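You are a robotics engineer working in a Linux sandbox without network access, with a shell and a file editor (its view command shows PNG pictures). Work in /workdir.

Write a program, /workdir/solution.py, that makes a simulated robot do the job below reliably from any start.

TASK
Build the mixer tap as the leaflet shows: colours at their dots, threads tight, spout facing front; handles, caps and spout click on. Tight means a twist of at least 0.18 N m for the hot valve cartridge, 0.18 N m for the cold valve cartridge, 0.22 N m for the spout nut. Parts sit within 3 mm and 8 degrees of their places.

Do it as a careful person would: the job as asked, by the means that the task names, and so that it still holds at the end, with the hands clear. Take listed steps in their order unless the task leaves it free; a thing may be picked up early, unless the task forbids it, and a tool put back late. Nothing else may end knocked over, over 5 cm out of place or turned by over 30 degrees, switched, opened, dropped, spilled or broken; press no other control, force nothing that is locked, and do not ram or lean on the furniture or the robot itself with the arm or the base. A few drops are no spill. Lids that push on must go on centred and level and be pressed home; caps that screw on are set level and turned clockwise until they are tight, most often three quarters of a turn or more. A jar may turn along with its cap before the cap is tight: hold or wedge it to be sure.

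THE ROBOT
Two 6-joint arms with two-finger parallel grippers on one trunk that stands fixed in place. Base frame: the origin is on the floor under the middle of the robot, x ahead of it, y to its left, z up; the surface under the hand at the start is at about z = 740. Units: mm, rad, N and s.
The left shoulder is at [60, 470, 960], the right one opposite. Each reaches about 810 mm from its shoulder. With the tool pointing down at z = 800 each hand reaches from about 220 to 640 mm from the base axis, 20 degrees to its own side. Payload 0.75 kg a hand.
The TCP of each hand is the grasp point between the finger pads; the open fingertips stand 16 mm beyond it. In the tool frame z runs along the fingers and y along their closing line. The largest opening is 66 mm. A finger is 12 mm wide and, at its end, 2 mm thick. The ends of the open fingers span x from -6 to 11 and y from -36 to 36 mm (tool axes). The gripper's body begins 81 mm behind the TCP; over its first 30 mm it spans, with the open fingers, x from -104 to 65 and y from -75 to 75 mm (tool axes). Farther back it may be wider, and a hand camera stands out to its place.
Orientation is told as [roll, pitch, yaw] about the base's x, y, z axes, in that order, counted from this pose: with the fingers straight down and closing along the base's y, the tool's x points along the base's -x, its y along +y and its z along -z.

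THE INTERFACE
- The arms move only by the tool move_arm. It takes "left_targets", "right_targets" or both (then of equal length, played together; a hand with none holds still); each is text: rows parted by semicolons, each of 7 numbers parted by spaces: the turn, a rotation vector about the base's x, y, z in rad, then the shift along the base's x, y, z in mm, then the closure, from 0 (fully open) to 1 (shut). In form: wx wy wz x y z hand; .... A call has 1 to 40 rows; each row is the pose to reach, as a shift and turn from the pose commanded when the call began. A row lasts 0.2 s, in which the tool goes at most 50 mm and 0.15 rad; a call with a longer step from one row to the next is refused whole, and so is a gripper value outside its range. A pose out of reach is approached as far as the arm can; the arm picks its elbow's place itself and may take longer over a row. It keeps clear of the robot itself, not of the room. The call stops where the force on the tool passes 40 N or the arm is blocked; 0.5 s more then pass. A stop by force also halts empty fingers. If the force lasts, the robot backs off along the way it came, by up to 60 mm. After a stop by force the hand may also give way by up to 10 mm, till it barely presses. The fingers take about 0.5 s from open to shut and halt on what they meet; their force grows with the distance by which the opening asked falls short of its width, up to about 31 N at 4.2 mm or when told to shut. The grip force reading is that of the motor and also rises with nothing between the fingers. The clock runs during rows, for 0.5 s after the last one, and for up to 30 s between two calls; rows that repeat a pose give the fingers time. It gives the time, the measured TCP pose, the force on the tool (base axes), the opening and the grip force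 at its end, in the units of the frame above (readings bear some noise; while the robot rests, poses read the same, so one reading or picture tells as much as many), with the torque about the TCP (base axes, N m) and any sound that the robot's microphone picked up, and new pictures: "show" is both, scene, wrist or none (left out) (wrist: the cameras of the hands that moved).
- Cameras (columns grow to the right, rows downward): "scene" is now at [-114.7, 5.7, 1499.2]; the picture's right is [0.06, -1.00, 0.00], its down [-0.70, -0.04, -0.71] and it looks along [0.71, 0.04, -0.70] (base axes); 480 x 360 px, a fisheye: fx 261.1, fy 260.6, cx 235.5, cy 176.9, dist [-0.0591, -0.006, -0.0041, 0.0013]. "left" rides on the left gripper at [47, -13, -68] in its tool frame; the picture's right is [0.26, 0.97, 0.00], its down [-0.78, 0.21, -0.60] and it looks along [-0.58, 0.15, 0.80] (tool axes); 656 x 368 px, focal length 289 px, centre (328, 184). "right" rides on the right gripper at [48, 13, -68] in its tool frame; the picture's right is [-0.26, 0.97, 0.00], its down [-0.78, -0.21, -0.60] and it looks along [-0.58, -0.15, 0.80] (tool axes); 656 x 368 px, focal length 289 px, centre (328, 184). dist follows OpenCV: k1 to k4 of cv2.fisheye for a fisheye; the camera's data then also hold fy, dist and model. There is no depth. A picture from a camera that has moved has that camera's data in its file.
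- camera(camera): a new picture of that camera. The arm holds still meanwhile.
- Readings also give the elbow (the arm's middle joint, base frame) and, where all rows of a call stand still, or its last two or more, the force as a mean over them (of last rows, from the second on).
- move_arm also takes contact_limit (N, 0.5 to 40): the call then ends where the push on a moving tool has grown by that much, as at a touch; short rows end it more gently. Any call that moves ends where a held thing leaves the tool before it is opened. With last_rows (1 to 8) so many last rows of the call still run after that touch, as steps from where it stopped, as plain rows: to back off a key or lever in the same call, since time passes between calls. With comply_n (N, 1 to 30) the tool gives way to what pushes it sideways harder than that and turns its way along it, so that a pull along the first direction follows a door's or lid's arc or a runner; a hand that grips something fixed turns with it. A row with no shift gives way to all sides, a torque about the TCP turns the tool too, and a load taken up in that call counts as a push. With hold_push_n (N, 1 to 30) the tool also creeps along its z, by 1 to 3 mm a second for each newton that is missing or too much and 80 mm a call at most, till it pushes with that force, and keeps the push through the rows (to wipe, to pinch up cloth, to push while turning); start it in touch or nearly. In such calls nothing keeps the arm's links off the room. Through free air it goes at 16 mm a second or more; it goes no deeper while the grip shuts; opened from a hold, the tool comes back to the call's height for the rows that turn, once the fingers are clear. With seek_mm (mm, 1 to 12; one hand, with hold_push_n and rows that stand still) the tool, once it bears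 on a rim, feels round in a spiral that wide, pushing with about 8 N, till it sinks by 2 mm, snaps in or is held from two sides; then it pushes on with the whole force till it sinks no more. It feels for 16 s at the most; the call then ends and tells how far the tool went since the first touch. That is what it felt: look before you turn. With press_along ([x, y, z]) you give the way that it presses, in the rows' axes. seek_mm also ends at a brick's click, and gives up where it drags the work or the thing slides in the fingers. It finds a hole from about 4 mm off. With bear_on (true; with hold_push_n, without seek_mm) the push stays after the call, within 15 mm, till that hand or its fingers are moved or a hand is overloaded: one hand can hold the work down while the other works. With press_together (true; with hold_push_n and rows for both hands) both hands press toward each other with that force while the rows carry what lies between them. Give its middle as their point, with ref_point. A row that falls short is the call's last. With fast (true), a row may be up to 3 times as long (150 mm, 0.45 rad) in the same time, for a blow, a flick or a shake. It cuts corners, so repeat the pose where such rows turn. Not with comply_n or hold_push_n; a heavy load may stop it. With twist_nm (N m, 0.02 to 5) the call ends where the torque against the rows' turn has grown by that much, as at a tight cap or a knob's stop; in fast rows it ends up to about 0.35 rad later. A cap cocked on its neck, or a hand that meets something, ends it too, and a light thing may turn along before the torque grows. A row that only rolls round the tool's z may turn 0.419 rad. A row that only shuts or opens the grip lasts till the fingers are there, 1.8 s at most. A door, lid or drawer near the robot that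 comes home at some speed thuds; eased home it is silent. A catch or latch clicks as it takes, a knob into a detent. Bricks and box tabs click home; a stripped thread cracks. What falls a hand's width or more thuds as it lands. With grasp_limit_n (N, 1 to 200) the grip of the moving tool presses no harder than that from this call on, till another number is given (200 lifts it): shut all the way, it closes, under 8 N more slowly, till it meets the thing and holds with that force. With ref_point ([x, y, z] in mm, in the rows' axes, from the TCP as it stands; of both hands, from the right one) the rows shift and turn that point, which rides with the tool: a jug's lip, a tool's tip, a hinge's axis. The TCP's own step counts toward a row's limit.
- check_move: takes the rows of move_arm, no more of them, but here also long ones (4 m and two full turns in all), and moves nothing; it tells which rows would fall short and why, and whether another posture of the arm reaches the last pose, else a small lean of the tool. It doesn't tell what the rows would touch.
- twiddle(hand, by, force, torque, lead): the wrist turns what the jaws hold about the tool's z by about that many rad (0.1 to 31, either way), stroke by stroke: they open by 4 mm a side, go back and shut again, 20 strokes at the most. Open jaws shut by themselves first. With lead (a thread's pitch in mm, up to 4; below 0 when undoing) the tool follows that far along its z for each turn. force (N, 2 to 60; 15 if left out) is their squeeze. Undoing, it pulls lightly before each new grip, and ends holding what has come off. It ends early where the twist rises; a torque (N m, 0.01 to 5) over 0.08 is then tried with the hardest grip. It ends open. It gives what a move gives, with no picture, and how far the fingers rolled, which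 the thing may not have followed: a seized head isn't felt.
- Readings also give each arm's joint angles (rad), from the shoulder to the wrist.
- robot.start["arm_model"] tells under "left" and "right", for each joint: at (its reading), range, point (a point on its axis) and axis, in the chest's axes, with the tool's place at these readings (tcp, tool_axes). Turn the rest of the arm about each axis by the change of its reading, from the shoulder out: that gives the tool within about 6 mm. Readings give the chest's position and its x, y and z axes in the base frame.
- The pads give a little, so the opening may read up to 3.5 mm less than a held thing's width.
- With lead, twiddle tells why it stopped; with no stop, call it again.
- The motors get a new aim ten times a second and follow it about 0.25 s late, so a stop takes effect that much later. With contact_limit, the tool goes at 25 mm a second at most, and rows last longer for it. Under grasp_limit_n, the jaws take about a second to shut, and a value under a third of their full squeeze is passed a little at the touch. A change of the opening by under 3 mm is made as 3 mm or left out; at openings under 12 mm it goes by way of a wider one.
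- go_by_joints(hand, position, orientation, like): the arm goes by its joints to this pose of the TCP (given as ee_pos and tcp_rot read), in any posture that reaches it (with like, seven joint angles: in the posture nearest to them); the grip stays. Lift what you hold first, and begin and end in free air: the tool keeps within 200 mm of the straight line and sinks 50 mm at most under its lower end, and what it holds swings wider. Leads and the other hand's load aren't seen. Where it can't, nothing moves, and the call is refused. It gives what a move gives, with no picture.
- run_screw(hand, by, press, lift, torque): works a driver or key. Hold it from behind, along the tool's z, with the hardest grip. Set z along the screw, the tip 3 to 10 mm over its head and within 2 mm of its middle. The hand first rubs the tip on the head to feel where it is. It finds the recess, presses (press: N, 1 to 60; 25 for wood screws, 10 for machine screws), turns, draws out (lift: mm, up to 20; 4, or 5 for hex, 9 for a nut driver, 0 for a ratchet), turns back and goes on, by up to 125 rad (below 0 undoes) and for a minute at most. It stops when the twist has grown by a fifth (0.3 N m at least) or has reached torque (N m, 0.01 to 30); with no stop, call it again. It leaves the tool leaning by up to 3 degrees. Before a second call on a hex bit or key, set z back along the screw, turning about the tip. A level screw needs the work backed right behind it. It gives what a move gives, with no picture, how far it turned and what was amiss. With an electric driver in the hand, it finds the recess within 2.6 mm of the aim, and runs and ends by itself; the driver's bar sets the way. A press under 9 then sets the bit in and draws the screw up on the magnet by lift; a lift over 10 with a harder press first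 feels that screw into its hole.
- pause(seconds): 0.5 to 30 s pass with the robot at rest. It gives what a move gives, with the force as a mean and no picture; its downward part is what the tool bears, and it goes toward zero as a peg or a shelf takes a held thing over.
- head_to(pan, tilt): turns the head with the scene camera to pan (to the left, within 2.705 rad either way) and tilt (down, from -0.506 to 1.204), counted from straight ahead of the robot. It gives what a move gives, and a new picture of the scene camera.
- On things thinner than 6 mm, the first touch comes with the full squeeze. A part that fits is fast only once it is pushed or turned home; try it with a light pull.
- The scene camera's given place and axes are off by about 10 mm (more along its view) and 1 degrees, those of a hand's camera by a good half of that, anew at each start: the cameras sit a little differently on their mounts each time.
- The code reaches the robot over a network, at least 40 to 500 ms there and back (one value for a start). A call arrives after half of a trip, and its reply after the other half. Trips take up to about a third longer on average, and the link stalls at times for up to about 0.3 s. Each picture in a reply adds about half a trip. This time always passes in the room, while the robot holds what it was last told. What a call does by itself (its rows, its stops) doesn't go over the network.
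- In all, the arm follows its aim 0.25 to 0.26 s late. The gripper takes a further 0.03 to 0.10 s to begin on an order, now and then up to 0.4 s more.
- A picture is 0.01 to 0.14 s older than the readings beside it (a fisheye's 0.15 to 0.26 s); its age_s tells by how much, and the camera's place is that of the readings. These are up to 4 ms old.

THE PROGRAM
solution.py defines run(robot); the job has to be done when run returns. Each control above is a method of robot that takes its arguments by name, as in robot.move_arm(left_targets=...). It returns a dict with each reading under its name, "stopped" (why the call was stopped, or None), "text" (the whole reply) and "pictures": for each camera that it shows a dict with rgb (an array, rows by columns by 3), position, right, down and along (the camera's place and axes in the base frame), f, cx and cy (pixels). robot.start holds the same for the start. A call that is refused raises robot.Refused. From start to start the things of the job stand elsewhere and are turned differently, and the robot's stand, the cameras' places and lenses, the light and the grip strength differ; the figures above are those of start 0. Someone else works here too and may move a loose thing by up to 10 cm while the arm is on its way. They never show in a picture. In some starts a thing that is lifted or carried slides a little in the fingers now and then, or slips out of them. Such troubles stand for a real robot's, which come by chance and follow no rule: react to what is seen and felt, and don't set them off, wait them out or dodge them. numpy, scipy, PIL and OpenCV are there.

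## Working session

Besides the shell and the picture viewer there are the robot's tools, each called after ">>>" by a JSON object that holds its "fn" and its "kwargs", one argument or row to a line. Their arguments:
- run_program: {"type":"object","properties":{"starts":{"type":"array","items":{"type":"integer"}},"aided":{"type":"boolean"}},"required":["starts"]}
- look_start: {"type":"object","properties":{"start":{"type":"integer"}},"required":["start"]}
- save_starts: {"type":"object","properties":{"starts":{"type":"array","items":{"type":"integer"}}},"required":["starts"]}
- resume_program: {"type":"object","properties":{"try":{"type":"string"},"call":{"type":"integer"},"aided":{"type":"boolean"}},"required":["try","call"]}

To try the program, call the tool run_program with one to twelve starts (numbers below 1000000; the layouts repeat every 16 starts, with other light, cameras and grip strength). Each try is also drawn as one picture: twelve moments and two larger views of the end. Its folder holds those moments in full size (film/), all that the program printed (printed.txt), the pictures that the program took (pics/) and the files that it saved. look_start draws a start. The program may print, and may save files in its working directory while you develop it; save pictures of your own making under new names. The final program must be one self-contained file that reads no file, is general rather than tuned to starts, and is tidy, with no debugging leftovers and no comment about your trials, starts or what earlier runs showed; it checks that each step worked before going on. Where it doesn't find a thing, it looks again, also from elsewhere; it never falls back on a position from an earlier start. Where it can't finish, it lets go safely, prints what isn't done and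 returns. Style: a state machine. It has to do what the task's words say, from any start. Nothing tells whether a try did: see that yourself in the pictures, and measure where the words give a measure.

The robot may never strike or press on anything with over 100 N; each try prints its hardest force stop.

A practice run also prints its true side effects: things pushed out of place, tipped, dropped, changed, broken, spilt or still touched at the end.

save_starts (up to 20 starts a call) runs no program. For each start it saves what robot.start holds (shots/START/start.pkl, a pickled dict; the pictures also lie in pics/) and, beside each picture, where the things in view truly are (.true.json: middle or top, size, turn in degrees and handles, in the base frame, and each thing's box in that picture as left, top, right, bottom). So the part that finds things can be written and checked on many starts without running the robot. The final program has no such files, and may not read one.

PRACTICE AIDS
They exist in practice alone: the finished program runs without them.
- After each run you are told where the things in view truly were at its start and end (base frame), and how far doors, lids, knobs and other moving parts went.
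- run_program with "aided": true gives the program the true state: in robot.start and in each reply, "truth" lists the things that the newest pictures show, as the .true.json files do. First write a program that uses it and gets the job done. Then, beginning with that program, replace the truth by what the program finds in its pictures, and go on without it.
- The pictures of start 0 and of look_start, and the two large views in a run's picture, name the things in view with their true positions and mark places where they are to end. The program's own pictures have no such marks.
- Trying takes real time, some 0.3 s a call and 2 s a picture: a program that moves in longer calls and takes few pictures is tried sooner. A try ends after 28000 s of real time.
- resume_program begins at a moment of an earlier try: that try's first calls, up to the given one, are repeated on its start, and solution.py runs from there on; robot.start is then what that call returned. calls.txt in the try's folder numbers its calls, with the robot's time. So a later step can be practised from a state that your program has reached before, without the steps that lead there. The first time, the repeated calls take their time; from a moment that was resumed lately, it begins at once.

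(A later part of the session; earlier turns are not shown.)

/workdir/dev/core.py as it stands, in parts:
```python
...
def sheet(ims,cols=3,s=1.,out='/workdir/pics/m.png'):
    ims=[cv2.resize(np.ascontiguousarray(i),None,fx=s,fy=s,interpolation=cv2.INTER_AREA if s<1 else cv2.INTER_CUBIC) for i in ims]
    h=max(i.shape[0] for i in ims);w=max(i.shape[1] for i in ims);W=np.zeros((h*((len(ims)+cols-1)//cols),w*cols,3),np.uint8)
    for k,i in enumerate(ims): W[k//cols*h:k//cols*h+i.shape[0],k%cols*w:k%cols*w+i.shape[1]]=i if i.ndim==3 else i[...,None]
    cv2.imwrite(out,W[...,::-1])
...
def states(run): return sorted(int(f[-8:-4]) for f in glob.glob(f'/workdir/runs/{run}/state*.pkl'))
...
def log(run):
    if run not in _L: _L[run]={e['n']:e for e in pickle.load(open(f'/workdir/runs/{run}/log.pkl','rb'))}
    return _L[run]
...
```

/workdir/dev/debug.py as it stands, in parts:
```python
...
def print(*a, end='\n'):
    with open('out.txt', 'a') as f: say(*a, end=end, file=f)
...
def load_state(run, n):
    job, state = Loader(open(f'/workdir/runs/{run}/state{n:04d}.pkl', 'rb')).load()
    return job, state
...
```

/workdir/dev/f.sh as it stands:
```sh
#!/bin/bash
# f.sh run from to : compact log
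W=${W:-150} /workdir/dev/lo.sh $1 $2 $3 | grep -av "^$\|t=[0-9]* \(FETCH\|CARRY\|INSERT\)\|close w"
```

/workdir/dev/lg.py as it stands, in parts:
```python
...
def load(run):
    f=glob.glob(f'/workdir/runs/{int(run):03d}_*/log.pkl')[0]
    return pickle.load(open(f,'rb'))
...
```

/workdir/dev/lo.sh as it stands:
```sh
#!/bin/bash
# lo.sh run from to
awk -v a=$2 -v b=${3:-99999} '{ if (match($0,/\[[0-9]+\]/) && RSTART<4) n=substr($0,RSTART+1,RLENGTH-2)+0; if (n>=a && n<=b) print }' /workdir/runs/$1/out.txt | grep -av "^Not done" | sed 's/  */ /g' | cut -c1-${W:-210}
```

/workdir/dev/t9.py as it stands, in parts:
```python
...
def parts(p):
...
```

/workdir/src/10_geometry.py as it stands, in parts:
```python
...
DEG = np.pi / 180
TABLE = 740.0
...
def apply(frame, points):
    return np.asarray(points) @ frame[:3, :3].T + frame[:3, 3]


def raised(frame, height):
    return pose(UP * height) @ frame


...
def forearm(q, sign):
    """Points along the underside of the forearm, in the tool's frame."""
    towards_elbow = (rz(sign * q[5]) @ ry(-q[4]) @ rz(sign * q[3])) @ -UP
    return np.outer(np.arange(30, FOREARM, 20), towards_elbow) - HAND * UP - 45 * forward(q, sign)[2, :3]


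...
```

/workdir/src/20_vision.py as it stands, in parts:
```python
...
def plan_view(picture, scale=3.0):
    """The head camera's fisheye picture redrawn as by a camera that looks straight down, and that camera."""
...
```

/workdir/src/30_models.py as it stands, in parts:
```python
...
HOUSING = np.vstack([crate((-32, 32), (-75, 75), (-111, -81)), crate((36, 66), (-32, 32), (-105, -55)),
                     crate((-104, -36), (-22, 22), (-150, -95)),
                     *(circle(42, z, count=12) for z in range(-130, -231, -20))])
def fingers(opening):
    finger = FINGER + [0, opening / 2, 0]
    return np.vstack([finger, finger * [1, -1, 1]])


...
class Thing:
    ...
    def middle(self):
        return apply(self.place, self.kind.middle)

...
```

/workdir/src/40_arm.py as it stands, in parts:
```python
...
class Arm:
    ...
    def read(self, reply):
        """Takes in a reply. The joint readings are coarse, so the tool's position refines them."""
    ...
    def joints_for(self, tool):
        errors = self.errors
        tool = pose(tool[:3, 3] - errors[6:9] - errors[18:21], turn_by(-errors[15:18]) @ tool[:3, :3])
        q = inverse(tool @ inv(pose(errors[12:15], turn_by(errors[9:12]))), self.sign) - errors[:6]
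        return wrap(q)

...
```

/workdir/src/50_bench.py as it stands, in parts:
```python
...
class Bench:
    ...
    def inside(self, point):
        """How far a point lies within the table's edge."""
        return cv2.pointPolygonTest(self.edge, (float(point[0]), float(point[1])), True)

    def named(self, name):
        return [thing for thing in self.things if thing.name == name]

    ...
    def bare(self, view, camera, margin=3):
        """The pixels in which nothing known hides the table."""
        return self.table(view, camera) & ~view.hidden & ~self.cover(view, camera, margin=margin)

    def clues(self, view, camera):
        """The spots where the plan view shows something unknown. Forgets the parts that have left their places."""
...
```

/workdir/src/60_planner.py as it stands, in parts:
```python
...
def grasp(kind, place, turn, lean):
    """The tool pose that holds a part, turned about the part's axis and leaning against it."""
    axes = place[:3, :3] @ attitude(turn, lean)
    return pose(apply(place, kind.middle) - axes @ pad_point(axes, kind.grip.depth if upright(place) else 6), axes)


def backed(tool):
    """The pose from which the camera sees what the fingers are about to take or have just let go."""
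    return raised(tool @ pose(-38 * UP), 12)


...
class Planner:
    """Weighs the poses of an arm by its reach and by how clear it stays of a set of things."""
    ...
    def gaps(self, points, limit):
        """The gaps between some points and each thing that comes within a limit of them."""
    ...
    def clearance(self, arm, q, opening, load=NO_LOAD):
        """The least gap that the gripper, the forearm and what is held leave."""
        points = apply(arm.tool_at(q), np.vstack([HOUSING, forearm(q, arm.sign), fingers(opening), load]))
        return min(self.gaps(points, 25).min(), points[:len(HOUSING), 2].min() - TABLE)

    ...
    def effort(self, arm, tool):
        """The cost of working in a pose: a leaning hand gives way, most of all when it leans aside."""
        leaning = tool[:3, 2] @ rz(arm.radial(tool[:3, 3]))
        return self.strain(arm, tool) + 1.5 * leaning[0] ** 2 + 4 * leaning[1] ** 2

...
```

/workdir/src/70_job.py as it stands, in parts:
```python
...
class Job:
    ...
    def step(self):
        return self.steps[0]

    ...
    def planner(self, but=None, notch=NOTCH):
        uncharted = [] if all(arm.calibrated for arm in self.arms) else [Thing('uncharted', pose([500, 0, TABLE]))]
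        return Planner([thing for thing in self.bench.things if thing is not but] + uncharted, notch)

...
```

```bash
cd /workdir/dev; cat debug.py main.py build.sh; ./f.sh 035_start0 690 800 | tail -40
```

```text
# ---- dev layer
import pickle, os, time, sys, base64, zlib
np.set_printoptions(precision=2, suppress=True, linewidth=200)
LOG = []; KEEP = True
say = print; OUT = []
def print(*a, end='\n'):
    with open('out.txt', 'a') as f: say(*a, end=end, file=f)
SHOTS = []
class Spy:
    def __init__(s, robot, n=0):
        s.__dict__.update(r=robot, start=robot.start, n=n, truth={}, Refused=robot.Refused)
    def __getattr__(s, name):
        if name.startswith('__'): raise AttributeError(name)
        def call(**kw):
            d = getattr(s.r, name)(**kw); s.n += 1
            LOG.append(dict(n=s.n, name=name, kw=kw, d={**d, 'text': d['text'][:300] if name != 'camera' else '', 'pictures': {c: {**p, 'rgb': cv2.imencode('.png', p['rgb'])[1] if KEEP else None} for c, p in (d.get('pictures') or {}).items()}}))
            for l in d['text'].split('\n'):
                if l and not l.startswith(('left_', 'right_', 'chest', 'head pan', 'truth', 'clock', 'picture', 'taken', 'left joints', 'right joints')): print(f'  [{s.n}] ~~', l[:300])
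            if d.get('truth'): s.truth = d['truth']
            return d
        return call
    def __reduce__(s): return (int, (s.n,))
def overlay(view, shapes, frame, label, scale=2):
    im = cv2.resize((255 * (view.rgb.clip(0, 255) / 255) ** .8).astype(np.uint8), None, fx=scale, fy=scale, interpolation=cv2.INTER_CUBIC)
    e = outline(view, shapes, frame, view.hidden) if shapes else None
    if e is not None:
        off, g = find_edges(view, e, 2)
        for p, o, gg in zip(e.pixels, off, g):
            cv2.circle(im, tuple(np.round(((p + .5) * scale - .5) * 8).astype(int).tolist()), 8, (0, 255, 0) if abs(o) < 1.2 and gg > 3 else (255, 0, 255), -1, cv2.LINE_AA, 3)
    im = np.ascontiguousarray(im[::-1, ::-1]); cv2.putText(im, label, (4, 20), 0, .7, (255, 255, 0), 2)
    return im
SPY = [None]
def snap(view, shapes, frame, label):
    n = SPY[0].n if SPY[0] else 0; k = sum(s == n for s in SHOTS); SHOTS.append(n)
    cv2.imwrite(f'o{n:04d}_{k}.jpg', overlay(view, shapes, frame, f'{n} {label}')[..., ::-1], [1, 88])
_locate = locate
QUIET = [0]
def locate(view, shapes, frame, pivot, covariance, *a, **k):
    m = _locate(view, shapes, frame, pivot, covariance, *a, **k)
    if QUIET[0]: return m
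    txt = f'{m.share:.2f} {m.count:.0f} r{np.round(m.twist[:3] / DEG, 1)} t{np.round(m.twist[3:], 1)}'
    if VERBOSE: print(f'  [{SPY[0].n}] fit', sys._getframe(2 if sys._getframe(1).f_code.co_name == 'sight' else 1).f_code.co_name, txt)
    snap(view, shapes, frame @ displacement(m.twist, pivot), txt)
    return m
_discover = Bench.discover
def discover(self, view, camera, *a, **k):
    QUIET[0] = 1; before = list(self.things); t = time.process_time()
    try: _discover(self, view, camera, *a, **k)
    finally: QUIET[0] = 0
    new = [t for t in self.things if t not in before]
    print(f'  [{SPY[0].n}] found', [(t.name, t.middle.round().tolist()) for t in new], round(time.process_time() - t, 1))
DISC = []
if 'core' not in __name__: Bench.discover = discover
VERBOSE = True
def dump():
    pickle.dump(LOG, open('log.pkl', 'wb'))
def save_state(state):
    pickle.dump(state, open(f'state{SPY[0].n:04d}.pkl', 'wb'))
def truth(name):
    return [(t['centre'], t['yaw'], t['tilt']) for t in SPY[0].truth if name in t['name']]
def register():
    import types
    m = types.ModuleType(__name__); m.__dict__.update(globals()); sys.modules[__name__] = m
class Loader(pickle.Unpickler):
    def find_class(s, m, n):
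        return globals()[n] if n in globals() and not m.startswith(('numpy', 'builtins', 'scipy')) else super().find_class(m, n)
def load_state(run, n):
    job, state = Loader(open(f'/workdir/runs/{run}/state{n:04d}.pkl', 'rb')).load()
    return job, state
Kind.__reduce__ = lambda k: (kind_named, ([n for n in KINDS if KINDS[n] is k][0],))
def kind_named(n): return KINDS[n]
def run(robot):
    register(); r = SPY[0] = Spy(robot); t = time.time()
    try: main(r)
    finally: dump(); say('real', round(time.time() - t), 'cpu', round(time.process_time()), 'calls', r.n)
def hl(T):
    z = T[:3, 2]; h = bearing(np.cross(T[:3, 1], UP)); return f'h{h / DEG:.0f} l{np.arcsin(z @ [np.cos(h), np.sin(h), 0]) / DEG:.0f}'
def clock(): return next((e['d']['clock'] for e in LOG[::-1] if 'clock' in e['d']), 0)
JOB = [None]; STOP = [None]; VERB = [0]
def wrap_state(name):
    f = getattr(Job, name)
    def g(self):
        JOB[0] = self
        if name in ('choose', 'fetch', 'carry', 'insert', 'screw', 'inspect', 'recover', 'survey'):
            for a in self.arms: a.reply = {k: v for k, v in a.reply.items() if k != 'pictures'}
            save_state((self, name))
        if STOP[0] and STOP[0](self, name): return State.FINISH if name != 'finish' else f(self)
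        print(f'[{SPY[0].n}] t={clock():.0f} {name.upper()}', self.steps[0].name if self.steps else '')
        t = time.process_time(); r = f(self)
        if name == 'choose' and self.move and self.move.arm:
            m = self.move; print(f'    plan {m.arm.side} {m.cost:.1f} at {m.thing.middle.round()} pick {hl(m.pick)} put {hl(m.put)} to {m.target[:3, 3].round()} cpu {time.process_time() - t:.1f}')
        if name == 'inspect' and SPY[0].truth: print('    truth', [(t['name'], t['centre'], t['tilt'], t['yaw']) for t in SPY[0].truth if self.move.thing.name.split()[-1] in t['name']])
        return r
    setattr(Job, name, g)
for _s in State:
    if _s != State.END: wrap_state(_s.name.lower())
def wrap_arm(name):
    f = getattr(Arm, name)
    def g(self, *a, **k):
        r = f(self, *a, **k); job = JOB[0]; txt = ''
        if name in ('come', 'sink', 'settle'): txt = f'miss {self.miss(a[0], a[1]).round(1)} a{norm(turn_of(self.tool @ inv(a[0]))) / DEG:.1f}'
        if name == 'bear': txt = f'F{a[2]}'
        if job.held and job.move.target[2, 3] > TABLE + 30: P = inv(job.seat(0)) @ self.tool @ job.held.place; txt = (txt if name == 'bear' else '') + f' foot {P[:3, 3].round(1)} tilt {np.arccos(P[2, 2]) / DEG:.1f}'
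        if sys._getframe(1).f_code.co_name == 'screw' and not VERB[0]:
            if name == 'come': print(f'\n  [{SPY[0].n}] stroke z{self.miss(a[0], a[1])[2]:.1f}', end=' ')
            if name == 'bear': m = self.miss(a[0][-1], a[1]); print(f'{self.twist * 100:.0f}' + (f'(xy{norm(m[:2]):.1f})' if norm(m[:2]) > 1.5 else '') + (f'(z{m[2]:.1f})' if abs(m[2]) > 1.2 else ''), end=' ')
        elif name == 'close': print(f'  [{SPY[0].n}] close w', self.width)
        elif name != 'settle' or sys._getframe(1).f_code.co_name != 'come':
            print(f'  [{SPY[0].n}] {name}', txt, *(('lag', np.round((self.command - self.q) * 1e3).astype(int).tolist(), 'F', self.force.round().astype(int).tolist(), 'w', self.width) if VERB[0] else ()))
        return r
    setattr(Arm, name, g)
for _n in 'come', 'settle', 'sink', 'press', 'bear', 'close': wrap_arm(_n)
def main(r):
    if RESUME:
        job, state = load_state(*RESUME); job.robot = r; r.n = RESUME[1]
        for a in job.arms: a.robot = r
        state = State[state.upper()]
    else: job, state = Job(r), State.BEGIN
    try: job.run(state)
    finally: say('left', [s.name for s in job.steps], 'clock', round(clock()))
#!/bin/bash
# usage: build.sh extra files...
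cd /workdir; cat src/[0-9]*.py "$@" > solution.py; python3 -m py_compile solution.py && wc -l solution.py
 [773] found [] 0.1
 [775] fit see_body 0.99 195 r[-0. -0.1 0. ] t[ 0.2 0.1 -0.3]
 [775] found [] 0.1
 [777] fit see_body 0.73 78 r[ 0. -0. -0.] t[0.2 0.2 0.1]
 [777] found [] 0.0
 [779] fit see_body 0.97 252 r[-0. 0.1 -0. ] t[-0.5 -0.3 -0.9]
 [779] found [] 0.1
 [781] fit see_body 1.00 151 r[0. 0.1 0. ] t[0.1 0.3 0.6]
 [781] found [] 0.0
 [783] fit see_body 0.99 204 r[ 0. -0. 0.1] t[0.2 0.4 0. ]
 [783] found [] 0.1
 [785] fit see_body 0.99 129 r[ 0. 0. -0.] t[0.2 0.1 0.4]
 [785] fit see_body 0.99 126 r[ 0. 0. -0.] t[0. 0.1 0. ]
 [785] fit see_part 0.97 32 r[ 0. -0. 0.4] t[ 0.4 -1.2 -0. ]
 [785] fit see_body 0.99 128 r[ 0. -0. -0.] t[0. 0. 0.]
 [785] fit see_part 0.87 38 r[-0. -0.1 -0.2] t[-0.5 -0.9 0. ]
 [785] found [] 0.0
 [787] fit see_body 0.96 220 r[ 0.1 -0. -0. ] t[-0.4 -0.2 -0.3]
 [787] fit see_body 0.97 220 r[ 0. -0. 0.] t[-0. -0. 0.]
 [787] fit see_part 0.80 32 r[0. 0. 0.5] t[ 0. 1.9 -0. ]
 [787] found [] 0.1
 [789] fit see_body 0.84 77 r[ 0. -0. 0.1] t[0.4 0. 0.1]
 [789] fit see_body 0.85 77 r[0. 0. 0.] t[-0. 0. 0.1]
 [789] fit see_part 0.91 20 r[ 0. -0. -1.1] t[-0.7 -0.5 -0. ]
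 [789] fit see_body 0.86 78 r[0. 0. 0.] t[-0. 0. 0.1]
 [789] fit see_part 0.86 38 r[ 0.1 0.1 -0.6] t[ 0.4 0.7 -0. ]
 [789] found [] 0.1
 [791] fit see_body 0.82 176 r[ 0.1 0.1 -0. ] t[-0.6 0.2 -0.2]
 [791] found [] 0.1
SURVEY: the shroud was not found
[791] t=1490 RECOVER shroud
[793] t=1494 SURVEY shroud
 [797] fit see_body 1.00 62 r[-0. -0.1 0. ] t[ 0.4 -0.2 0.1]
 [797] fit see_body 1.00 62 r[-0. -0. -0.] t[-0. -0. 0.1]
 [797] fit see_part 0.92 123 r[0. 0. 0.1] t[-0.2 -3.2 0.2]
 [797] found [] 0.0
 [799] fit see_body 1.00 203 r[ 0.1 -0.1 -0. ] t[ 0.3 0.2 -0.4]
 [799] fit see_body 1.00 203 r[ 0. -0.1 -0. ] t[ 0. 0. -0.1]
 [799] fit see_part 0.67 84 r[ 0. -0. 0.2] t[-0.4 0.1 0.2]
 [799] found [] 0.0
```

```bash
cd /workdir/dev; for s in 0 1 4; do echo == $s; grep -a -B14 "^INSPECT: " ../runs/035_start$s/out.txt | sed 's/  */ /g' | cut -c1-190 | head -16; done; echo; grep -a -A14 -m1 "^INSPECT: " ../runs/035_start4/out.txt | cut -c1-150 | tail -3; grep -a -B12 -m1 "^INSERT: " ../runs/035_start4/out.txt | sed 's/  */ /g'| cut -c1-150;  echo == 13; grep -a -B12 -A10 -m1 "^INSERT: " ../runs/035_start13/out.txt | sed 's/  */ /g'| cut -c1-150
```

```text
== 0
[622] t=1192 CARRY shroud
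 [624] fit see_held 0.87 85 r[1. 1.3 0.6] t[ 0.1 -0. 0.2]
 [624] fit see_body 1.00 245 r[-0.2 -0.2 -0.2] t[ 0.2 -0.7 -0. ]
[624] t=1200 INSERT shroud
 [629] come foot [ -0.4 0.4 105.3] tilt 0.1
 [630] fit see_held 0.86 84 r[0.5 1.4 0.2] t[0.2 0.1 0.1]
 [630] fit see_body 1.00 264 r[-0. -0. 0.1] t[ 0.2 -0.3 -0. ]
 [638] sink foot [-0.8 1. 72. ] tilt 1.0
 [639] settle foot [-0.5 0.1 70.8] tilt 1.1
 [647] sink foot [-0. 0.7 41.4] tilt 1.1
[649] t=1228 INSPECT shroud
 [650] fit see_body 1.00 370 r[-0. -0.1 -0. ] t[ 0.1 -0.1 0.2]
 [650] fit inspect 0.83 79 r[-0.7 -1. 0.8] t[-0.1 -0.7 4.6]
 offset 1.6
INSPECT: the shroud does not sit on the tap
== 1
[405] t=884 CARRY nut
 [407] fit see_held 0.90 148 r[-0.1 -0.2 -0.1] t[ 0.2 -0. 0.5]
 [407] fit see_body 0.83 279 r[-0.1 -0. -0. ] t[-0.2 0.1 -0.1]
[407] t=889 INSERT nut
 [410] come foot [ 0.7 0.4 69.9] tilt 0.2
 [411] fit see_held 0.88 145 r[ 0.1 -0.3 -0.2] t[ 0.1 -0.1 0.6]
 [411] fit see_body 0.79 273 r[-0.1 0. 0.1] t[-0.1 -0.2 -0. ]
 [412] sink foot [ 0.9 0.1 69. ] tilt 0.1
 [414] settle foot [ 0.4 -0.1 65.3] tilt 0.2
 [417] sink foot [ 0.3 -0.4 53.5] tilt 0.7
[419] t=906 INSPECT nut
 [420] fit see_body 0.88 320 r[-0. 0. -0.] t[-0. 0.1 -0. ]
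 [420] fit inspect 0.74 105 r[ 0.4 -1.2 0.8] t[-1.8 -0.7 5. ]
 offset 2.6
INSPECT: the nut does not sit on the tap
== 4
[537] t=973 CARRY shroud
 [539] fit see_held 0.88 95 r[ 0.2 -0.4 0. ] t[-0.7 -0. 0.3]
 [539] fit see_body 0.78 266 r[0.1 0.1 0. ] t[-0.3 0.2 0.1]
[539] t=976 INSERT shroud
 [542] come foot [ -0.1 0.5 104.7] tilt 0.2
 [543] fit see_held 0.93 99 r[ 0.1 -0.2 0.1] t[-0.7 -0.1 0.3]
 [543] fit see_body 0.75 263 r[-0. 0. -0.] t[ 0.1 -0.1 -0.1]
 [550] sink foot [-0.1 0.2 73.5] tilt 1.3
 [556] settle foot [-0.1 0.2 71.2] tilt 1.8
 [567] sink foot [-0.7 0.2 41.7] tilt 3.1
[569] t=1009 INSPECT shroud
 [570] fit see_body 0.87 328 r[ 0. -0. -0.] t[-0.2 -0. -0.4]
 [570] fit inspect 0.79 76 r[ 0.5 -1.6 -0.1] t[-0.1 -0.4 3.3]
 offset 1.4
INSPECT: the shroud does not sit on the tap

  [582] fit see_body 0.88 205 r[-0.  0. -0.] t[-0. -0.  0.]
  [582] fit see_part 0.89 82 r[ 0. -0. -0.] t[-0.1  0.8  0.1]
  [582] found [] 0.1
 [600] fit see_body 0.00 0 r[0. 0. 0.] t[0. 0. 0.]
 [600] fit see_part 0.97 73 r[ 0. 0. -0.] t[-0.1 -1.2 -0.2]
 [603] come miss [-0.2 0.7 -0.9] a0.6
 [604] close w 36.0
[605] t=1070 CARRY shroud
 [607] fit see_held 0.77 66 r[-0.6 -1.9 0.3] t[-1.6 0.1 1.2]
 [607] fit see_body 0.71 91 r[ 0. 0. -0.] t[-0.3 0.2 0.1]
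[607] t=1074 INSERT shroud
 [611] come foot [ 0.1 1.1 103.9] tilt 0.6
 [612] fit see_held 0.75 64 r[-0.6 -2. 0.3] t[-1.6 0.2 1.2]
 [612] fit see_body 0.75 99 r[-0.1 0. 0.1] t[ 0.2 -0.2 -0.1]
 [619] sink foot [ 2.2 0.3 80.2] tilt 0.9
INSERT: the left hand did not get to its place
== 13
 [839] come miss [0.9 1. 1. ] a2.7
 [840] close w 35.4
[841] t=1660 CARRY shroud
 [843] fit see_held 0.95 75 r[ 0.6 -0.5 -0.1] t[-0.2 0. 0. ]
 [843] fit see_body 0.97 144 r[-0. 0. -0.] t[-0.2 -0.1 0. ]
[843] t=1665 INSERT shroud
 [850] come foot [ 0.8 0. 106.6] tilt 2.1
 [851] fit see_held 0.96 76 r[ 0.5 -0.6 -0.2] t[-0.4 0. 0.2]
 [851] fit see_body 0.97 182 r[ 0. -0. -0.] t[ 0. 0. -0.2]
 [864] sink foot [ 0. 0.1 73.7] tilt 7.7
 [870] settle foot [ 0.6 0.7 72. ] tilt 9.8
 [876] sink foot [ 1.4 1.1 63.9] tilt 12.2
INSERT: the shroud does not go in
[876] t=1706 RECOVER shroud
[877] t=1709 CARRY shroud
 [879] fit see_held 0.95 75 r[ 0.9 -0.4 -0.3] t[-0.2 -0. -0.1]
 [879] fit see_body 0.08 14 r[-0. -0. 0.] t[ 0. -0. 0.]
CARRY: the tap's body was not seen
[879] t=1711 RECOVER shroud
[880] t=1713 CARRY shroud
 [882] fit see_held 0.99 76 r[ 1.5 -2.9 -0.4] t[-0. 0. -0.3]
 [882] fit see_body 0.92 173 r[ 0.1 -0. -0. ] t[0.4 0.2 0.4]
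[882] t=1715 INSERT shroud
```

```bash
cd /workdir/dev; grep -a "plan " ../runs/035_start4/out.txt | sed 's/  */ /g'| cut -c1-150; grep -a "plan " ../runs/035_start13/out.txt | tail -5| sed 's/  */ /g'| cut -c1-150; python3 - <<'E'
import cv2,numpy as np
ims=[cv2.imread(f'/workdir/runs/{r}/o{n}.jpg') for r,n in (('035_start0','0650_1'),('035_start1','0420_1'),('035_start4','0570_1'),('035_start4','0612_0'))]
ims=[cv2.resize(i[130:700,300:1100],None,fx=.8,fy=.8,interpolation=cv2.INTER_AREA) for i in ims]
cv2.imwrite('/workdir/pics/m.png',np.vstack([np.hstack(ims[:2]),np.hstack(ims[2:])]))
E
```

```text
 plan left 0.1 at [313. 136. 744.] pick h-60 l0 put h-30 l0 to [495. 226. 790.] cpu 1.6
 plan left 1.1 at [608. 139. 744.] pick h-60 l20 put h-50 l20 to [495. 74. 790.] cpu 0.7
 plan left 8.1 at [413. 82. 753.] pick h-77 l29 put h120 l-60 to [495. 226. 783.] cpu 4.1
 plan left 6.4 at [610. 441. 753.] pick h133 l-0 put h132 l0 to [265. 97. 753.] cpu 4.3
 plan left 2.9 at [280. 80. 753.] pick h-48 l-30 put h-10 l60 to [495. 74. 783.] cpu 0.6
 plan left 0.4 at [438. 335. 744.] pick h-30 l-0 put h-40 l0 to [495. 150. 798.] cpu 1.2
 plan left 0.1 at [358. 206. 753.] pick h-50 l0 put h-40 l0 to [495. 150. 794.] cpu 0.8
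 plan left 0.1 at [434. 458. 766.] pick h-0 l-10 put h-30 l-10 to [495. 226. 782.] cpu 1.6
 plan left 1.9 at [445. -90. 766.] pick h-60 l30 put h-80 l30 to [495. 226. 782.] cpu 0.9
 plan left 3.9 at [437. 186. 753.] pick h-88 l-30 put h-30 l60 to [548. -93. 783.] cpu 3.7
 plan left 2.6 at [657. 112. 744.] pick h140 l-30 put h120 l-30 to [549. -17. 798.] cpu 0.6
 plan right 3.0 at [ 670. -131. 753.] pick h50 l40 put h10 l40 to [549. -17. 794.] cpu 0.4
 plan left 0.7 at [374. 82. 766.] pick h-110 l20 put h-40 l20 to [549. 59. 782.] cpu 3.7
 plan right 0.8 at [ 481. -297. 766.] pick h-60 l20 put h40 l20 to [548. -93. 782.] cpu 0.8
```

View /workdir/pics/m.png

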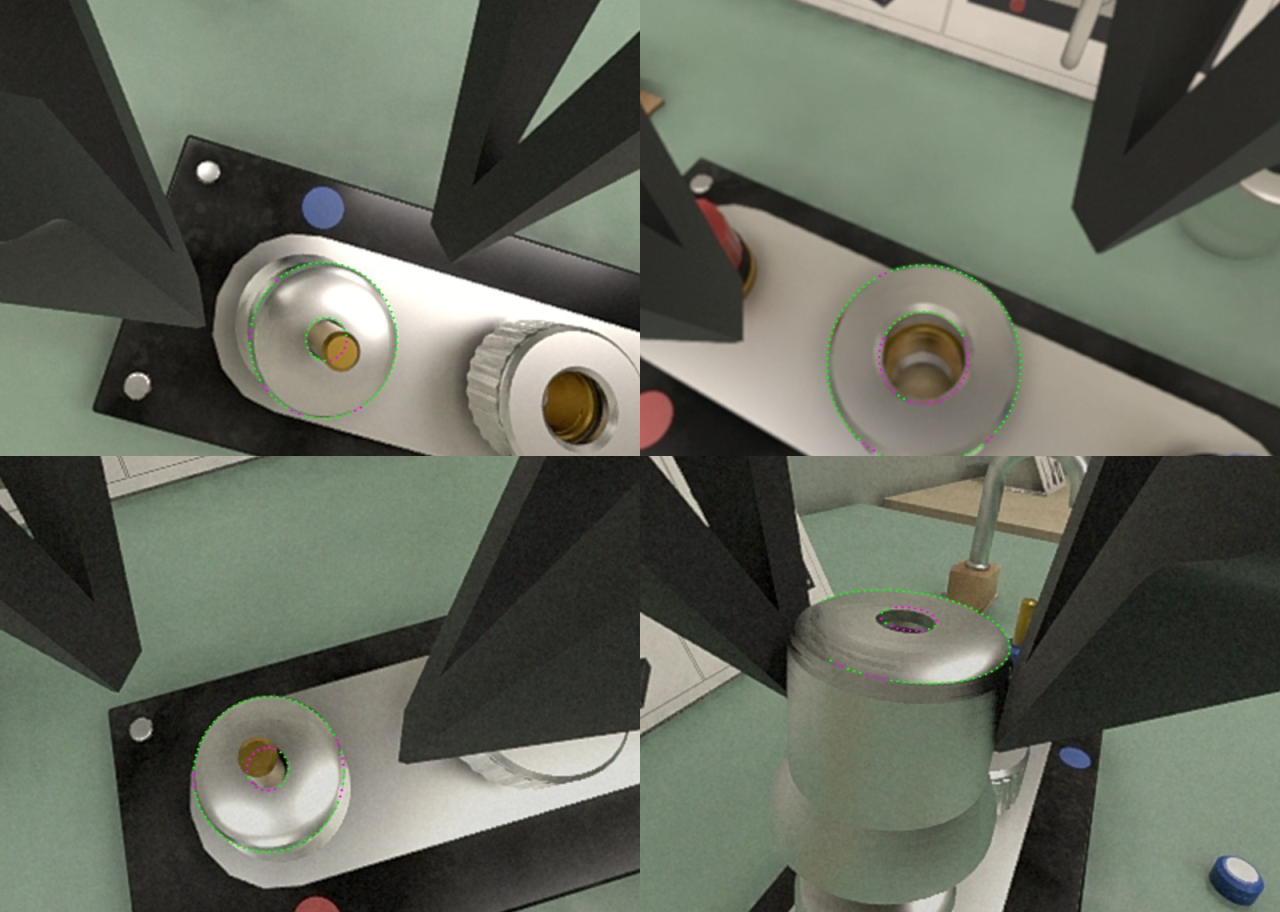

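```bash
cd /workdir/dev; ./lo.sh 035_start7 0 110 | grep -av "see_body" | cut -c1-200 | head -48; python3 tr.py 035_start13 850 866; cat tr.py | head -20
```

```text
[0] t=0 BEGIN seal
 [3] fit add_fixture 0.91 192 r[0. 0. 1.2] t[4.2 1. 0. ]
 [3] fit add_fixture 0.94 68 r[-0. 0. 1.] t[-0.6 5.3 0. ]
 [3] fit add_fixture 0.82 27 r[-0. -0. 0.3] t[-6.9 -4.7 -0. ]
[23] t=47 SURVEY seal
 [28] fit see_part 0.62 78 r[ 0.1 -0. 0.5] t[-2. -2.3 0.7]
 [28] found [('red handle', [271.0, 404.0, 759.0])] 0.6
 [30] fit see_part 1.00 22 r[-0. -0. -1.1] t[-0.6 -1.3 0. ]
 [30] found [('blue cartridge', [297.0, 275.0, 753.0])] 0.7
 [32] found [('shroud', [541.0, 206.0, 766.0])] 0.2
 [34] fit see_part 0.89 31 r[-0. -0. 1.2] t[ 0.3 -0.7 0. ]
 [34] found [('red cartridge', [321.0, 114.0, 753.0]), ('red cap', [251.0, 50.0, 745.0]), ('seal', [350.0, -97.0, 744.0])] 0.5
 [36] found [('gland ring', [568.0, 59.0, 744.0])] 0.7
 [39] fit see_part 0.83 38 r[0. 0. 1.1] t[-2.2 2.9 -0.1]
 [39] found [('shroud', [510.0, -73.0, 766.0]), ('nut', [586.0, -113.0, 753.0])] 0.2
 [41] fit see_part 0.78 53 r[-0. 0. 0.] t[3. 1.5 0. ]
 [41] found [('blue handle', [425.0, -136.0, 759.0])] 0.5
 [43] fit see_part 0.80 49 r[-0. 0. -0.1] t[ 0.1 -1.1 -0.1]
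 [43] fit see_part 0.96 44 r[-0.2 -1. 0.4] t[ 1.2 0.4 -0.6]
 [43] found [('blue cap', [395.0, -213.0, 745.0])] 0.1
 [46] fit see_part 0.72 52 r[ 0. -0. -1.8] t[2.7 0.7 0.1]
 [46] found [] 0.1
 [48] found [] 0.1
 [50] found [] 0.1
 [52] fit see_part 0.76 42 r[ 0. -0. -1.] t[-0.7 -2. -0. ]
 [52] fit see_part 0.86 39 r[-0.1 0.6 -0.1] t[ 0.1 -0.7 0.1]
 [52] found [] 0.1
 [54] found [] 0.1
 [56] fit see_part 0.92 36 r[ 0. -0. 1.8] t[ 0.1 -0.4 -0. ]
 [56] fit see_part 0.88 26 r[-0.1 0.3 0.6] t[-1.3 -2.6 -0.1]
 [56] found [] 0.1
 [58] fit see_part 0.87 20 r[ 0. 0. -0.] t[ 0.7 3.3 -0. ]
 [58] found [] 0.1
 [60] found [] 0.1
[60] t=135 CHOOSE seal
 plan left 1.6 at [350. -97. 744.] pick h-60 l20 put h1 l20 to [435. 146. 790.] cpu 0.9
[60] t=135 FETCH seal
 [62] fit see_part 1.00 61 r[-0. 0. -0.] t[-1.2 11.8 0.1]
[62] t=140 CHOOSE seal
 plan left 1.0 at [349. -86. 744.] pick h-60 l20 put h1 l20 to [435. 146. 790.] cpu 0.9
[62] t=140 FETCH seal
 [64] fit see_part 0.00 0 r[0. 0. 0.] t[0. 0. 0.]
FETCH: the seal is not where it was
[64] t=142 RECOVER seal
[66] t=146 SURVEY seal
 [71] fit see_part 0.73 35 r[-0. -0. 1.3] t[-1. -3.1 0. ]
 [71] found [] 0.1
 [73] fit see_part 0.49 18 r[-0. -0. -2.8] t[ 0.8 -0.1 0. ]
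850 [  0.8   0.  106.6] tilt [1.2 1.7] dq [  1  57 -43  -9  29   0] F [-7 -6 -1] w 35.4 1675.1 
852 [  0.8   0.3 103.8] tilt [1.5 2. ] dq [  0  11 -13   0  10   0] F [-8 -6 -1] w 35.4 1676.9 
853 [  0.4   1.3 101.6] tilt [1.9 2.2] dq [  2  12 -16  -2  12  10] F [-5 -4  1] w 35.4 1678.1 
854 [ 0.  -0.2 98.7] tilt [2.3 2.9] dq [  1  10 -12  -5  15   0] F [-8 -6 -1] w 35.4 1679.5 
855 [ 0.8  1.2 95.4] tilt [2.3 3. ] dq [  1  12 -11   0   1   0] F [-9 -7  0] w 35.4 1680.7 
856 [ 0.6 -0.5 92.4] tilt [2.7 3.7] dq [  0  11 -14  -5  16   0] F [-8 -8  0] w 35.4 1682.2 
857 [ 0.2  1.1 89.4] tilt [2.8 3.9] dq [ 3  9 -8 -2  2  4] F [-7 -8 -1] w 35.4 1683.4 
858 [ 0.8  0.5 86.8] tilt [2.9 4.3] dq [  0   9 -10  -4   7   0] F [-7 -6  0] w 35.4 1684.6 
859 [ 0.5  1.  84.4] tilt [3.3 4.5] dq [  1  12 -16  -1  12   9] F [-9 -7 -2] w 35.4 1685.8 
860 [ 1.3  0.3 81.5] tilt [3.3 5.1] dq [  1  11 -12  -7   7  -2] F [-8 -7 -2] w 35.4 1687.0 
861 [ 0.8  0.6 79.3] tilt [3.6 5.3] dq [  1   9 -10   0   8   0] F [-6 -6 -1] w 35.4 1688.2 
862 [ 0.9  0.8 76.7] tilt [3.9 5.6] dq [  0  14 -19   0  14   0] F [-8 -7 -1] w 35.4 1689.4 
863 [ 0.5  0.5 74.9] tilt [4.2 5.9] dq [  0   8 -10   0   9   0] F [-4 -4  1] w 35.4 1690.7 
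864 [-0.1 -0.  73.6] tilt [4.6 6.2] dq [  0   7 -11   0  12   0] F [-8 -8  0] w 35.4 1691.9 
865 [ 1.2  1.2 72.6] tilt [4.6 6.2] dq [  0  11 -17   0   6   0] F [-9 -8  0] w 35.4 1693.1 
866 [ 1.  -0.2 72.5] tilt [5.  6.8] dq [  0  10 -21  -4  23   0] F [-6 -7  0] w 35.4 1694.3 
exec(open('/workdir/dev/core.py').read())
# trace: run state_n last
run=sys.argv[1]; a,b=int(sys.argv[2]),int(sys.argv[3]); n=max(s for s in states(run) if s<=a and load_state(run,s)[1] in ('insert','screw','fetch'))
job,_=load_state(run,n); arm=job.arm or job.move.arm; L=log(run); held=job.held.place if job.held else np.eye(4)
for k in range(a,b+1):
    d=L[k]['d']
    if 'left_width' not in d: continue
    q=arm.q; arm.read(d); P=inv(job.seat(0))@arm.tool@held
    print(k,P[:3,3].round(1),'tilt',(P[:2,2]/DEG).round(1),'dq',((arm.q-q)*1e3).round().astype(int),'F',arm.force.round().astype(int),'w',arm.width,d['clock'],[t['centre']+[t['tilt']] for t in d.get('truth',[]) if job.step.name.split()[-1] in t['name']] if 0 else '')
```

```bash
cd /workdir/dev; grep -a "found \[(\|plan\|^\[" ../runs/035_start7/out.txt | sed -n 18,34p | cut -c1-140; python3 - <<'E'
import pickle,cv2,numpy as np
L=pickle.load(open('/workdir/runs/035_start7/log.pkl','rb'))
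for e in L:
    if e['name']=='head_to' and e['d'].get('truth'):
        print(e['n'],[(t['name'],t['centre']) for t in e['d']['truth'] if 'seal' in t['name'] or 'body' in t['name'] or 'ring' in t['name']])
        last=e
        if e['n']>100: break
im=cv2.imdecode(last['d']['pictures']['scene']['rgb'],1)[...,::-1]
cv2.imwrite('/workdir/pics/m.png',cv2.resize(im[60:240,60:420],None,fx=3,fy=3,interpolation=cv2.INTER_CUBIC))
E
```

```text
[66] t=146 SURVEY seal
  [75] found [('seal', [342.0, -8.0, 744.0])] 0.1
[99] t=206 CHOOSE seal
    plan left 0.1 at [342.  -8. 744.] pick h-60 l10 put h-39 l10 to [435. 146. 790.] cpu 0.9
[99] t=206 FETCH seal
[106] t=220 CARRY seal
[108] t=223 INSERT seal
[119] t=237 INSPECT seal
[120] t=237 CHOOSE seal
    plan left 0.1 at [435. 146. 790.] pick h-60 l10 put h-39 l10 to [435. 146. 790.] cpu 0.0
[120] t=237 SURVEY seal
[150] t=290 RECOVER seal
[152] t=295 SURVEY seal
[182] t=348 RECOVER seal
[184] t=352 SURVEY seal
[214] t=405 RECOVER seal
[216] t=409 SURVEY seal
3 [('valve seal', [351.0, -116.0, 743.0]), ('nylon gland ring', [572.0, 37.0, 743.0])]
26 [('valve seal', [351.0, -116.0, 743.0]), ('nylon gland ring', [572.0, 37.0, 743.0])]
69 [('valve seal', [345.0, -26.0, 743.0]), ('nylon gland ring', [572.0, 37.0, 743.0])]
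122 [('valve seal', [440.0, 126.0, 790.0]), ('nylon gland ring', [572.0, 37.0, 743.0])]
```

View /workdir/pics/m.png

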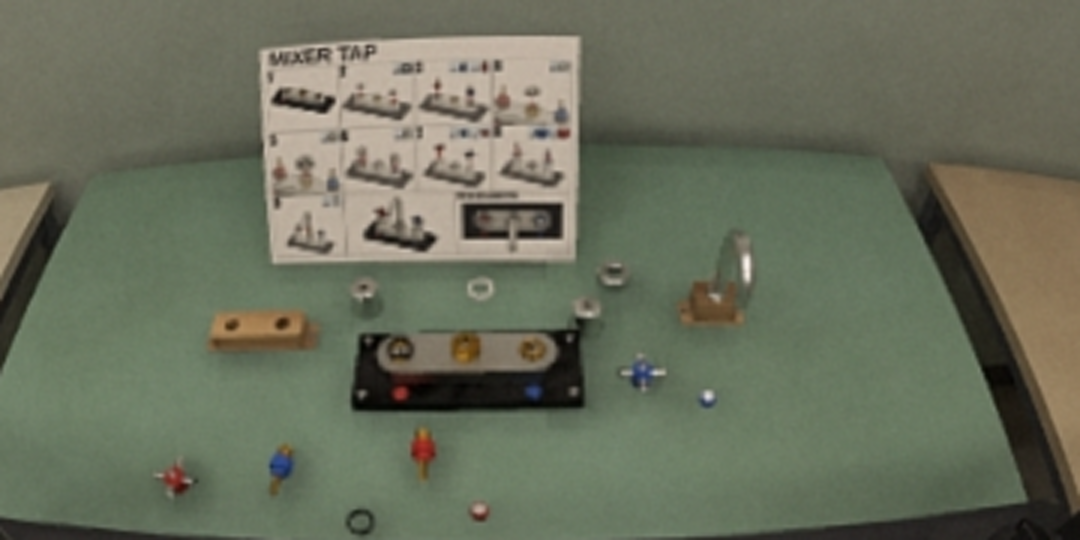

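```bash
cd /workdir/dev; cat > t51.py <<'E'
exec(open('/workdir/dev/core.py').read())
run='035_start7'; job,_=load_state(run,120); L=log(run)
p=dict(L[122]['d']['pictures']['scene']); p['rgb']=cv2.imdecode(p['rgb'],1)
v,c=plan_view(p); b=job.bench
print([(s.round().tolist(),round(b.inside(s))) for s in b.clues(v,c)])
print(b.edge.round().astype(int).tolist()[::3])
im=v.rgb.clip(0,255).astype(np.uint8); im[~b.bare(v,c)]//=2
sheet([im],1,2.)
E
python3 t51.py; grep -a "found\|fit" ../runs/035_start7/out.txt | sed -n '/\[12[0-9]\]/,/\[150\]/p' | grep -a found | cut -c1-60 | tr '\n' ' '
```

```text
[([362.0, 118.0, 748.0], 154), ([604.0, 43.0, 748.0], 308)]
[[924, -578], [888, 700], [219, -395], [234, -635], [840, -629], [909, -611]]
  [124] found [] 0.1   [126] found [] 0.0   [128] found [] 0.1   [130] found [] 0.1   [132] found [] 0.1   [134] found [] 0.1   [136] found [] 0.1   [138] found [] 0.1   [140] found [] 0.1   [142] found [] 0.1   [144] found [] 0.1   [146] found [] 0.1   [148] found [] 0.1 
```

View /workdir/pics/m.png

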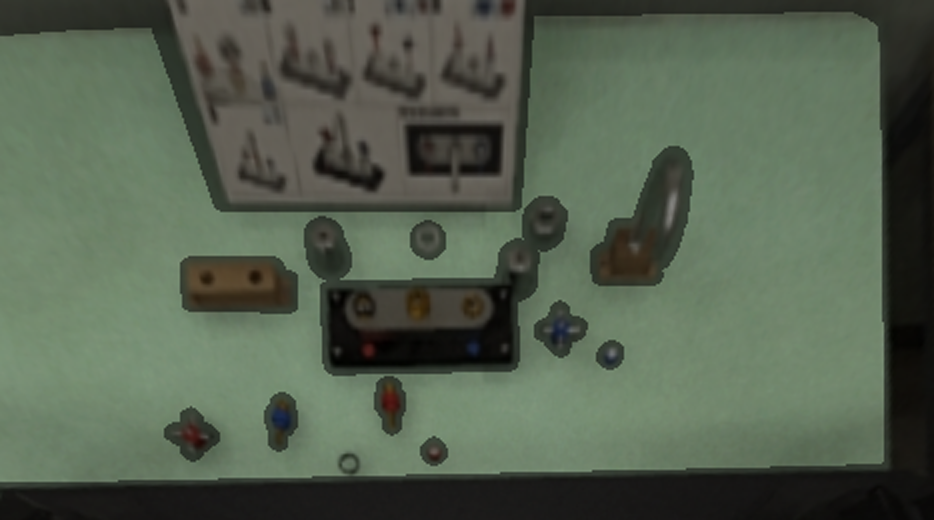

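```bash
cd /workdir/dev; cat t42.py | head -30; cat > t52.py <<'E'
exec(open('/workdir/dev/core.py').read())
run='035_start2'; n=[s for s in states(run) if load_state(run,s)[1]=='choose' and load_state(run,s)[0].step.name=='nut'][0]; job,_=load_state(run,n); b=job.bench
print(n,[(t.name,t.middle.round().astype(int).tolist()) for t in b.things])
part=b.named('nut')[0]; P=job.planner(part); arm=job.arms[1]
rows=[]
for lean in np.arange(-80,81,5):
  for turn in np.arange(0,360,10):
    tool=grasp(part.kind,part.place,turn*DEG,lean*DEG); e=P.effort(arm,tool)
    if e>20: continue
    q=arm.joints_for(tool); parts={'h':HOUSING,'f':forearm(q,arm.sign),'t':fingers(part.kind.opening)}
    g={k:round(P.gaps(apply(tool,v),30).min()) for k,v in parts.items()}
    away=Planner(P.things+[part]); a=[round(away.clearance(arm,arm.joints_for(raised(backed(tool),h)),part.kind.opening)) for h in (0,45,90)]
    rows.append((min(*g.values(),*a),lean,turn,round(e,1),g,a,round(apply(tool,HOUSING)[:,2].min()-TABLE),q.round(2)))
rows.sort(key=lambda r:-r[0])
for r in rows[:8]: print(r)
E
python3 t52.py
```

```text
exec(open('/workdir/dev/core.py').read())
for run in sys.argv[1:]:
    S=states(run); n=[s for s in S if load_state(run,s)[1]=='fetch'][0]
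    job,_=load_state(run,n); print('==',run)
    while job.steps:
        t0=time.time()
        if not [t for t in job.bench.loose() if t.name==job.step.name]: job.steps.pop(0); continue
        try: job.choose()
        except Setback as e: print(e); job.steps.pop(0); continue
        m=job.move; relay=m.target[2,3]<770
        print(f'{m.thing.name:15s} {m.arm.side:5s} {m.cost:5.1f} at {m.thing.middle[:2].round()} pick {hl(m.pick)} put {hl(m.put)}', ('RELAY',m.target[:2,3].round()) if relay else '', round(time.time()-t0,1))
        m.thing.place=m.target
        if relay: continue
        if m.thing.name in SCREWED:
            t0=time.time(); k=job.planner(m.thing).stroke(job.arms,m.thing); print('      stroke',round(k.cost,1),k.arm and (k.arm.side,round(k.lean/DEG),round(k.turns[0]/DEG),round(k.turns[-1]/DEG)),round(time.time()-t0,1))
        m.thing.place=job.seat(job.step.home); m.thing.fitted=True; job.steps.pop(0)Traceback (most recent call last):
  File "/workdir/dev/t52.py", line 2, in <module>
    run='035_start2'; n=[s for s in states(run) if load_state(run,s)[1]=='choose' and load_state(run,s)[0].step.name=='nut'][0]; job,_=load_state(run,n); b=job.bench
                        ~~~~~~~~~~~~~~~~~~~~~~~~~~~~~~~~~~~~~~~~~~~~~~~~~~~~~~~~~~~~~~~~~~~~~~~~~~~~~~~~~~~~~~~~~~~~~~~~~~~~^^^
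IndexError: list index out of range
```

```bash
cd /workdir/dev; sed -i "s/load_state(run,s)\[1\]=='choose' and //" t52.py; python3 t52.py
```

```text
432 [('leaflet', [722, 130, 759]), ('body', [498, 61, 760]), ('block', [559, 331, 760]), ('stand', [588, -250, 760]), ('spout', [586, -249, 846]), ('shroud', [654, 372, 766]), ('red handle', [342, 212, 759]), ('red cap', [599, 67, 745]), ('blue cap', [607, -44, 745]), ('shroud', [675, -182, 766]), ('blue handle', [291, -217, 759]), ('nut', [704, -190, 753]), ('seal', [499, 137, 790]), ('seal', [498, -15, 790]), ('red cartridge', [499, 137, 801]), ('blue cartridge', [498, -15, 801]), ('gland ring', [498, 61, 801])]
(-3, np.int64(-35), np.int64(190), np.float64(1.4), {'h': 1, 'f': 0, 't': 1}, [-3, -2, 2], 40, array([ 0.45,  1.09,  0.88, -0.28,  0.58, -2.66]))
(-3, np.int64(35), np.int64(10), np.float64(1.3), {'h': 0, 'f': 3, 't': 1}, [-3, -3, 19], 33, array([ 0.44,  1.1 ,  0.85, -0.24,  0.59,  0.45]))
(-4, np.int64(40), np.int64(0), np.float64(1.5), {'h': 0, 'f': 19, 't': 6}, [-4, 9, 21], 25, array([ 0.49,  1.1 ,  0.9 , -0.55,  0.56,  0.89]))
(-6, np.int64(40), np.int64(10), np.float64(1.6), {'h': -6, 'f': 3, 't': 1}, [-4, -2, 12], 25, array([ 0.45,  1.06,  0.97, -0.38,  0.44,  0.58]))
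(-6, np.int64(50), np.int64(350), np.float64(1.9), {'h': -3, 'f': 30, 't': 11}, [-6, -2, 14], 9, array([ 0.55,  1.12,  0.94, -1.03,  0.6 ,  1.48]))
(-6, np.int64(55), np.int64(350), np.float64(2.1), {'h': -6, 'f': 30, 't': 6}, [-4, -5, 3], 1, array([ 0.56,  1.12,  0.99, -1.25,  0.59,  1.69]))
(-7, np.int64(-45), np.int64(180), np.float64(1.9), {'h': -2, 'f': 20, 't': 6}, [-7, -7, 23], 14, array([ 0.5 ,  1.08,  1.  , -0.81,  0.47, -1.99]))
(-7, np.int64(-40), np.int64(190), np.float64(1.8), {'h': -6, 'f': 0, 't': 1}, [-6, -7, 0], 27, array([ 0.45,  1.06,  1.  , -0.42,  0.43, -2.51]))
```

```bash
cd /workdir/dev; grep -a "found \[(" ../runs/035_start2/out.txt | cut -c1-150 | head -12; python3 - <<'E'
import json,glob
for s in range(16):
    f=glob.glob(f'/workdir/shots/{s}/pics/*scene*.true.json')
    if not f: print(s,'none'); continue
    t=json.load(open(f[0])); t=t if isinstance(t,list) else t.get('things',t)
    if s==2: print([(x['name'],x['centre']) for x in t])
    print(s,len(t),end='; ')
E
```

```text
  [25] found [('red cartridge', [446.0, 449.0, 753.0]), ('seal', [435.0, 355.0, 744.0])] 1.0
  [27] found [('shroud', [654.0, 372.0, 766.0])] 0.4
  [29] found [('blue cartridge', [508.0, 222.0, 753.0])] 0.9
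  [31] found [('red handle', [342.0, 212.0, 759.0])] 0.7
  [33] found [('red cap', [599.0, 67.0, 745.0]), ('gland ring', [528.0, -169.0, 744.0])] 0.2
  [36] found [('blue cap', [607.0, -44.0, 745.0]), ('shroud', [675.0, -182.0, 766.0])] 0.5
  [38] found [('seal', [435.0, -126.0, 744.0])] 0.1
  [42] found [('blue handle', [291.0, -217.0, 759.0])] 0.5
  [59] found [('nut', [704.0, -190.0, 753.0])] 0.1
0 12; 1 13; [('valve seal', [429.0, 345.0, 743.0]), ('chrome shroud', [647.0, 362.0, 759.0]), ('valve seal', [427.0, -137.0, 743.0]), ('chrome shroud', [370.0, -253.0, 759.0]), ('nylon gland ring', [520.0, -179.0, 743.0]), ('spout nut', [698.0, -201.0, 750.0]), ('swan neck spout', [539.0, -260.0, 835.0]), ('hot valve cartridge', [444.0, 434.0, 753.0]), ('cold valve cartridge', [506.0, 208.0, 753.0]), ('hot cross handle', [333.0, 201.0, 755.0]), ('cold cross handle', [283.0, -227.0, 755.0]), ('hot index cap', [590.0, 57.0, 746.0]), ('cold index cap', [599.0, -54.0, 746.0])]
2 13; 3 13; 4 13; 5 10; 6 12; 7 11; 8 12; 9 11; 10 11; 11 12; 12 13; 13 13; 14 13; 15 12; 
```

```bash
cd /workdir/dev; python3 - <<'E'
exec(open('/workdir/dev/core.py').read())
def raw(r,n):
    p=list(log(r)[n]['d']['pictures'].values())[0]; return np.ascontiguousarray(cv2.imdecode(p['rgb'],1)[::-1,::-1])
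sheet([raw('035_start2',36),raw('035_start2',59),raw('035_start13',843),raw('035_start0',624)],2,1.)
E
```

```text
(no output)
```

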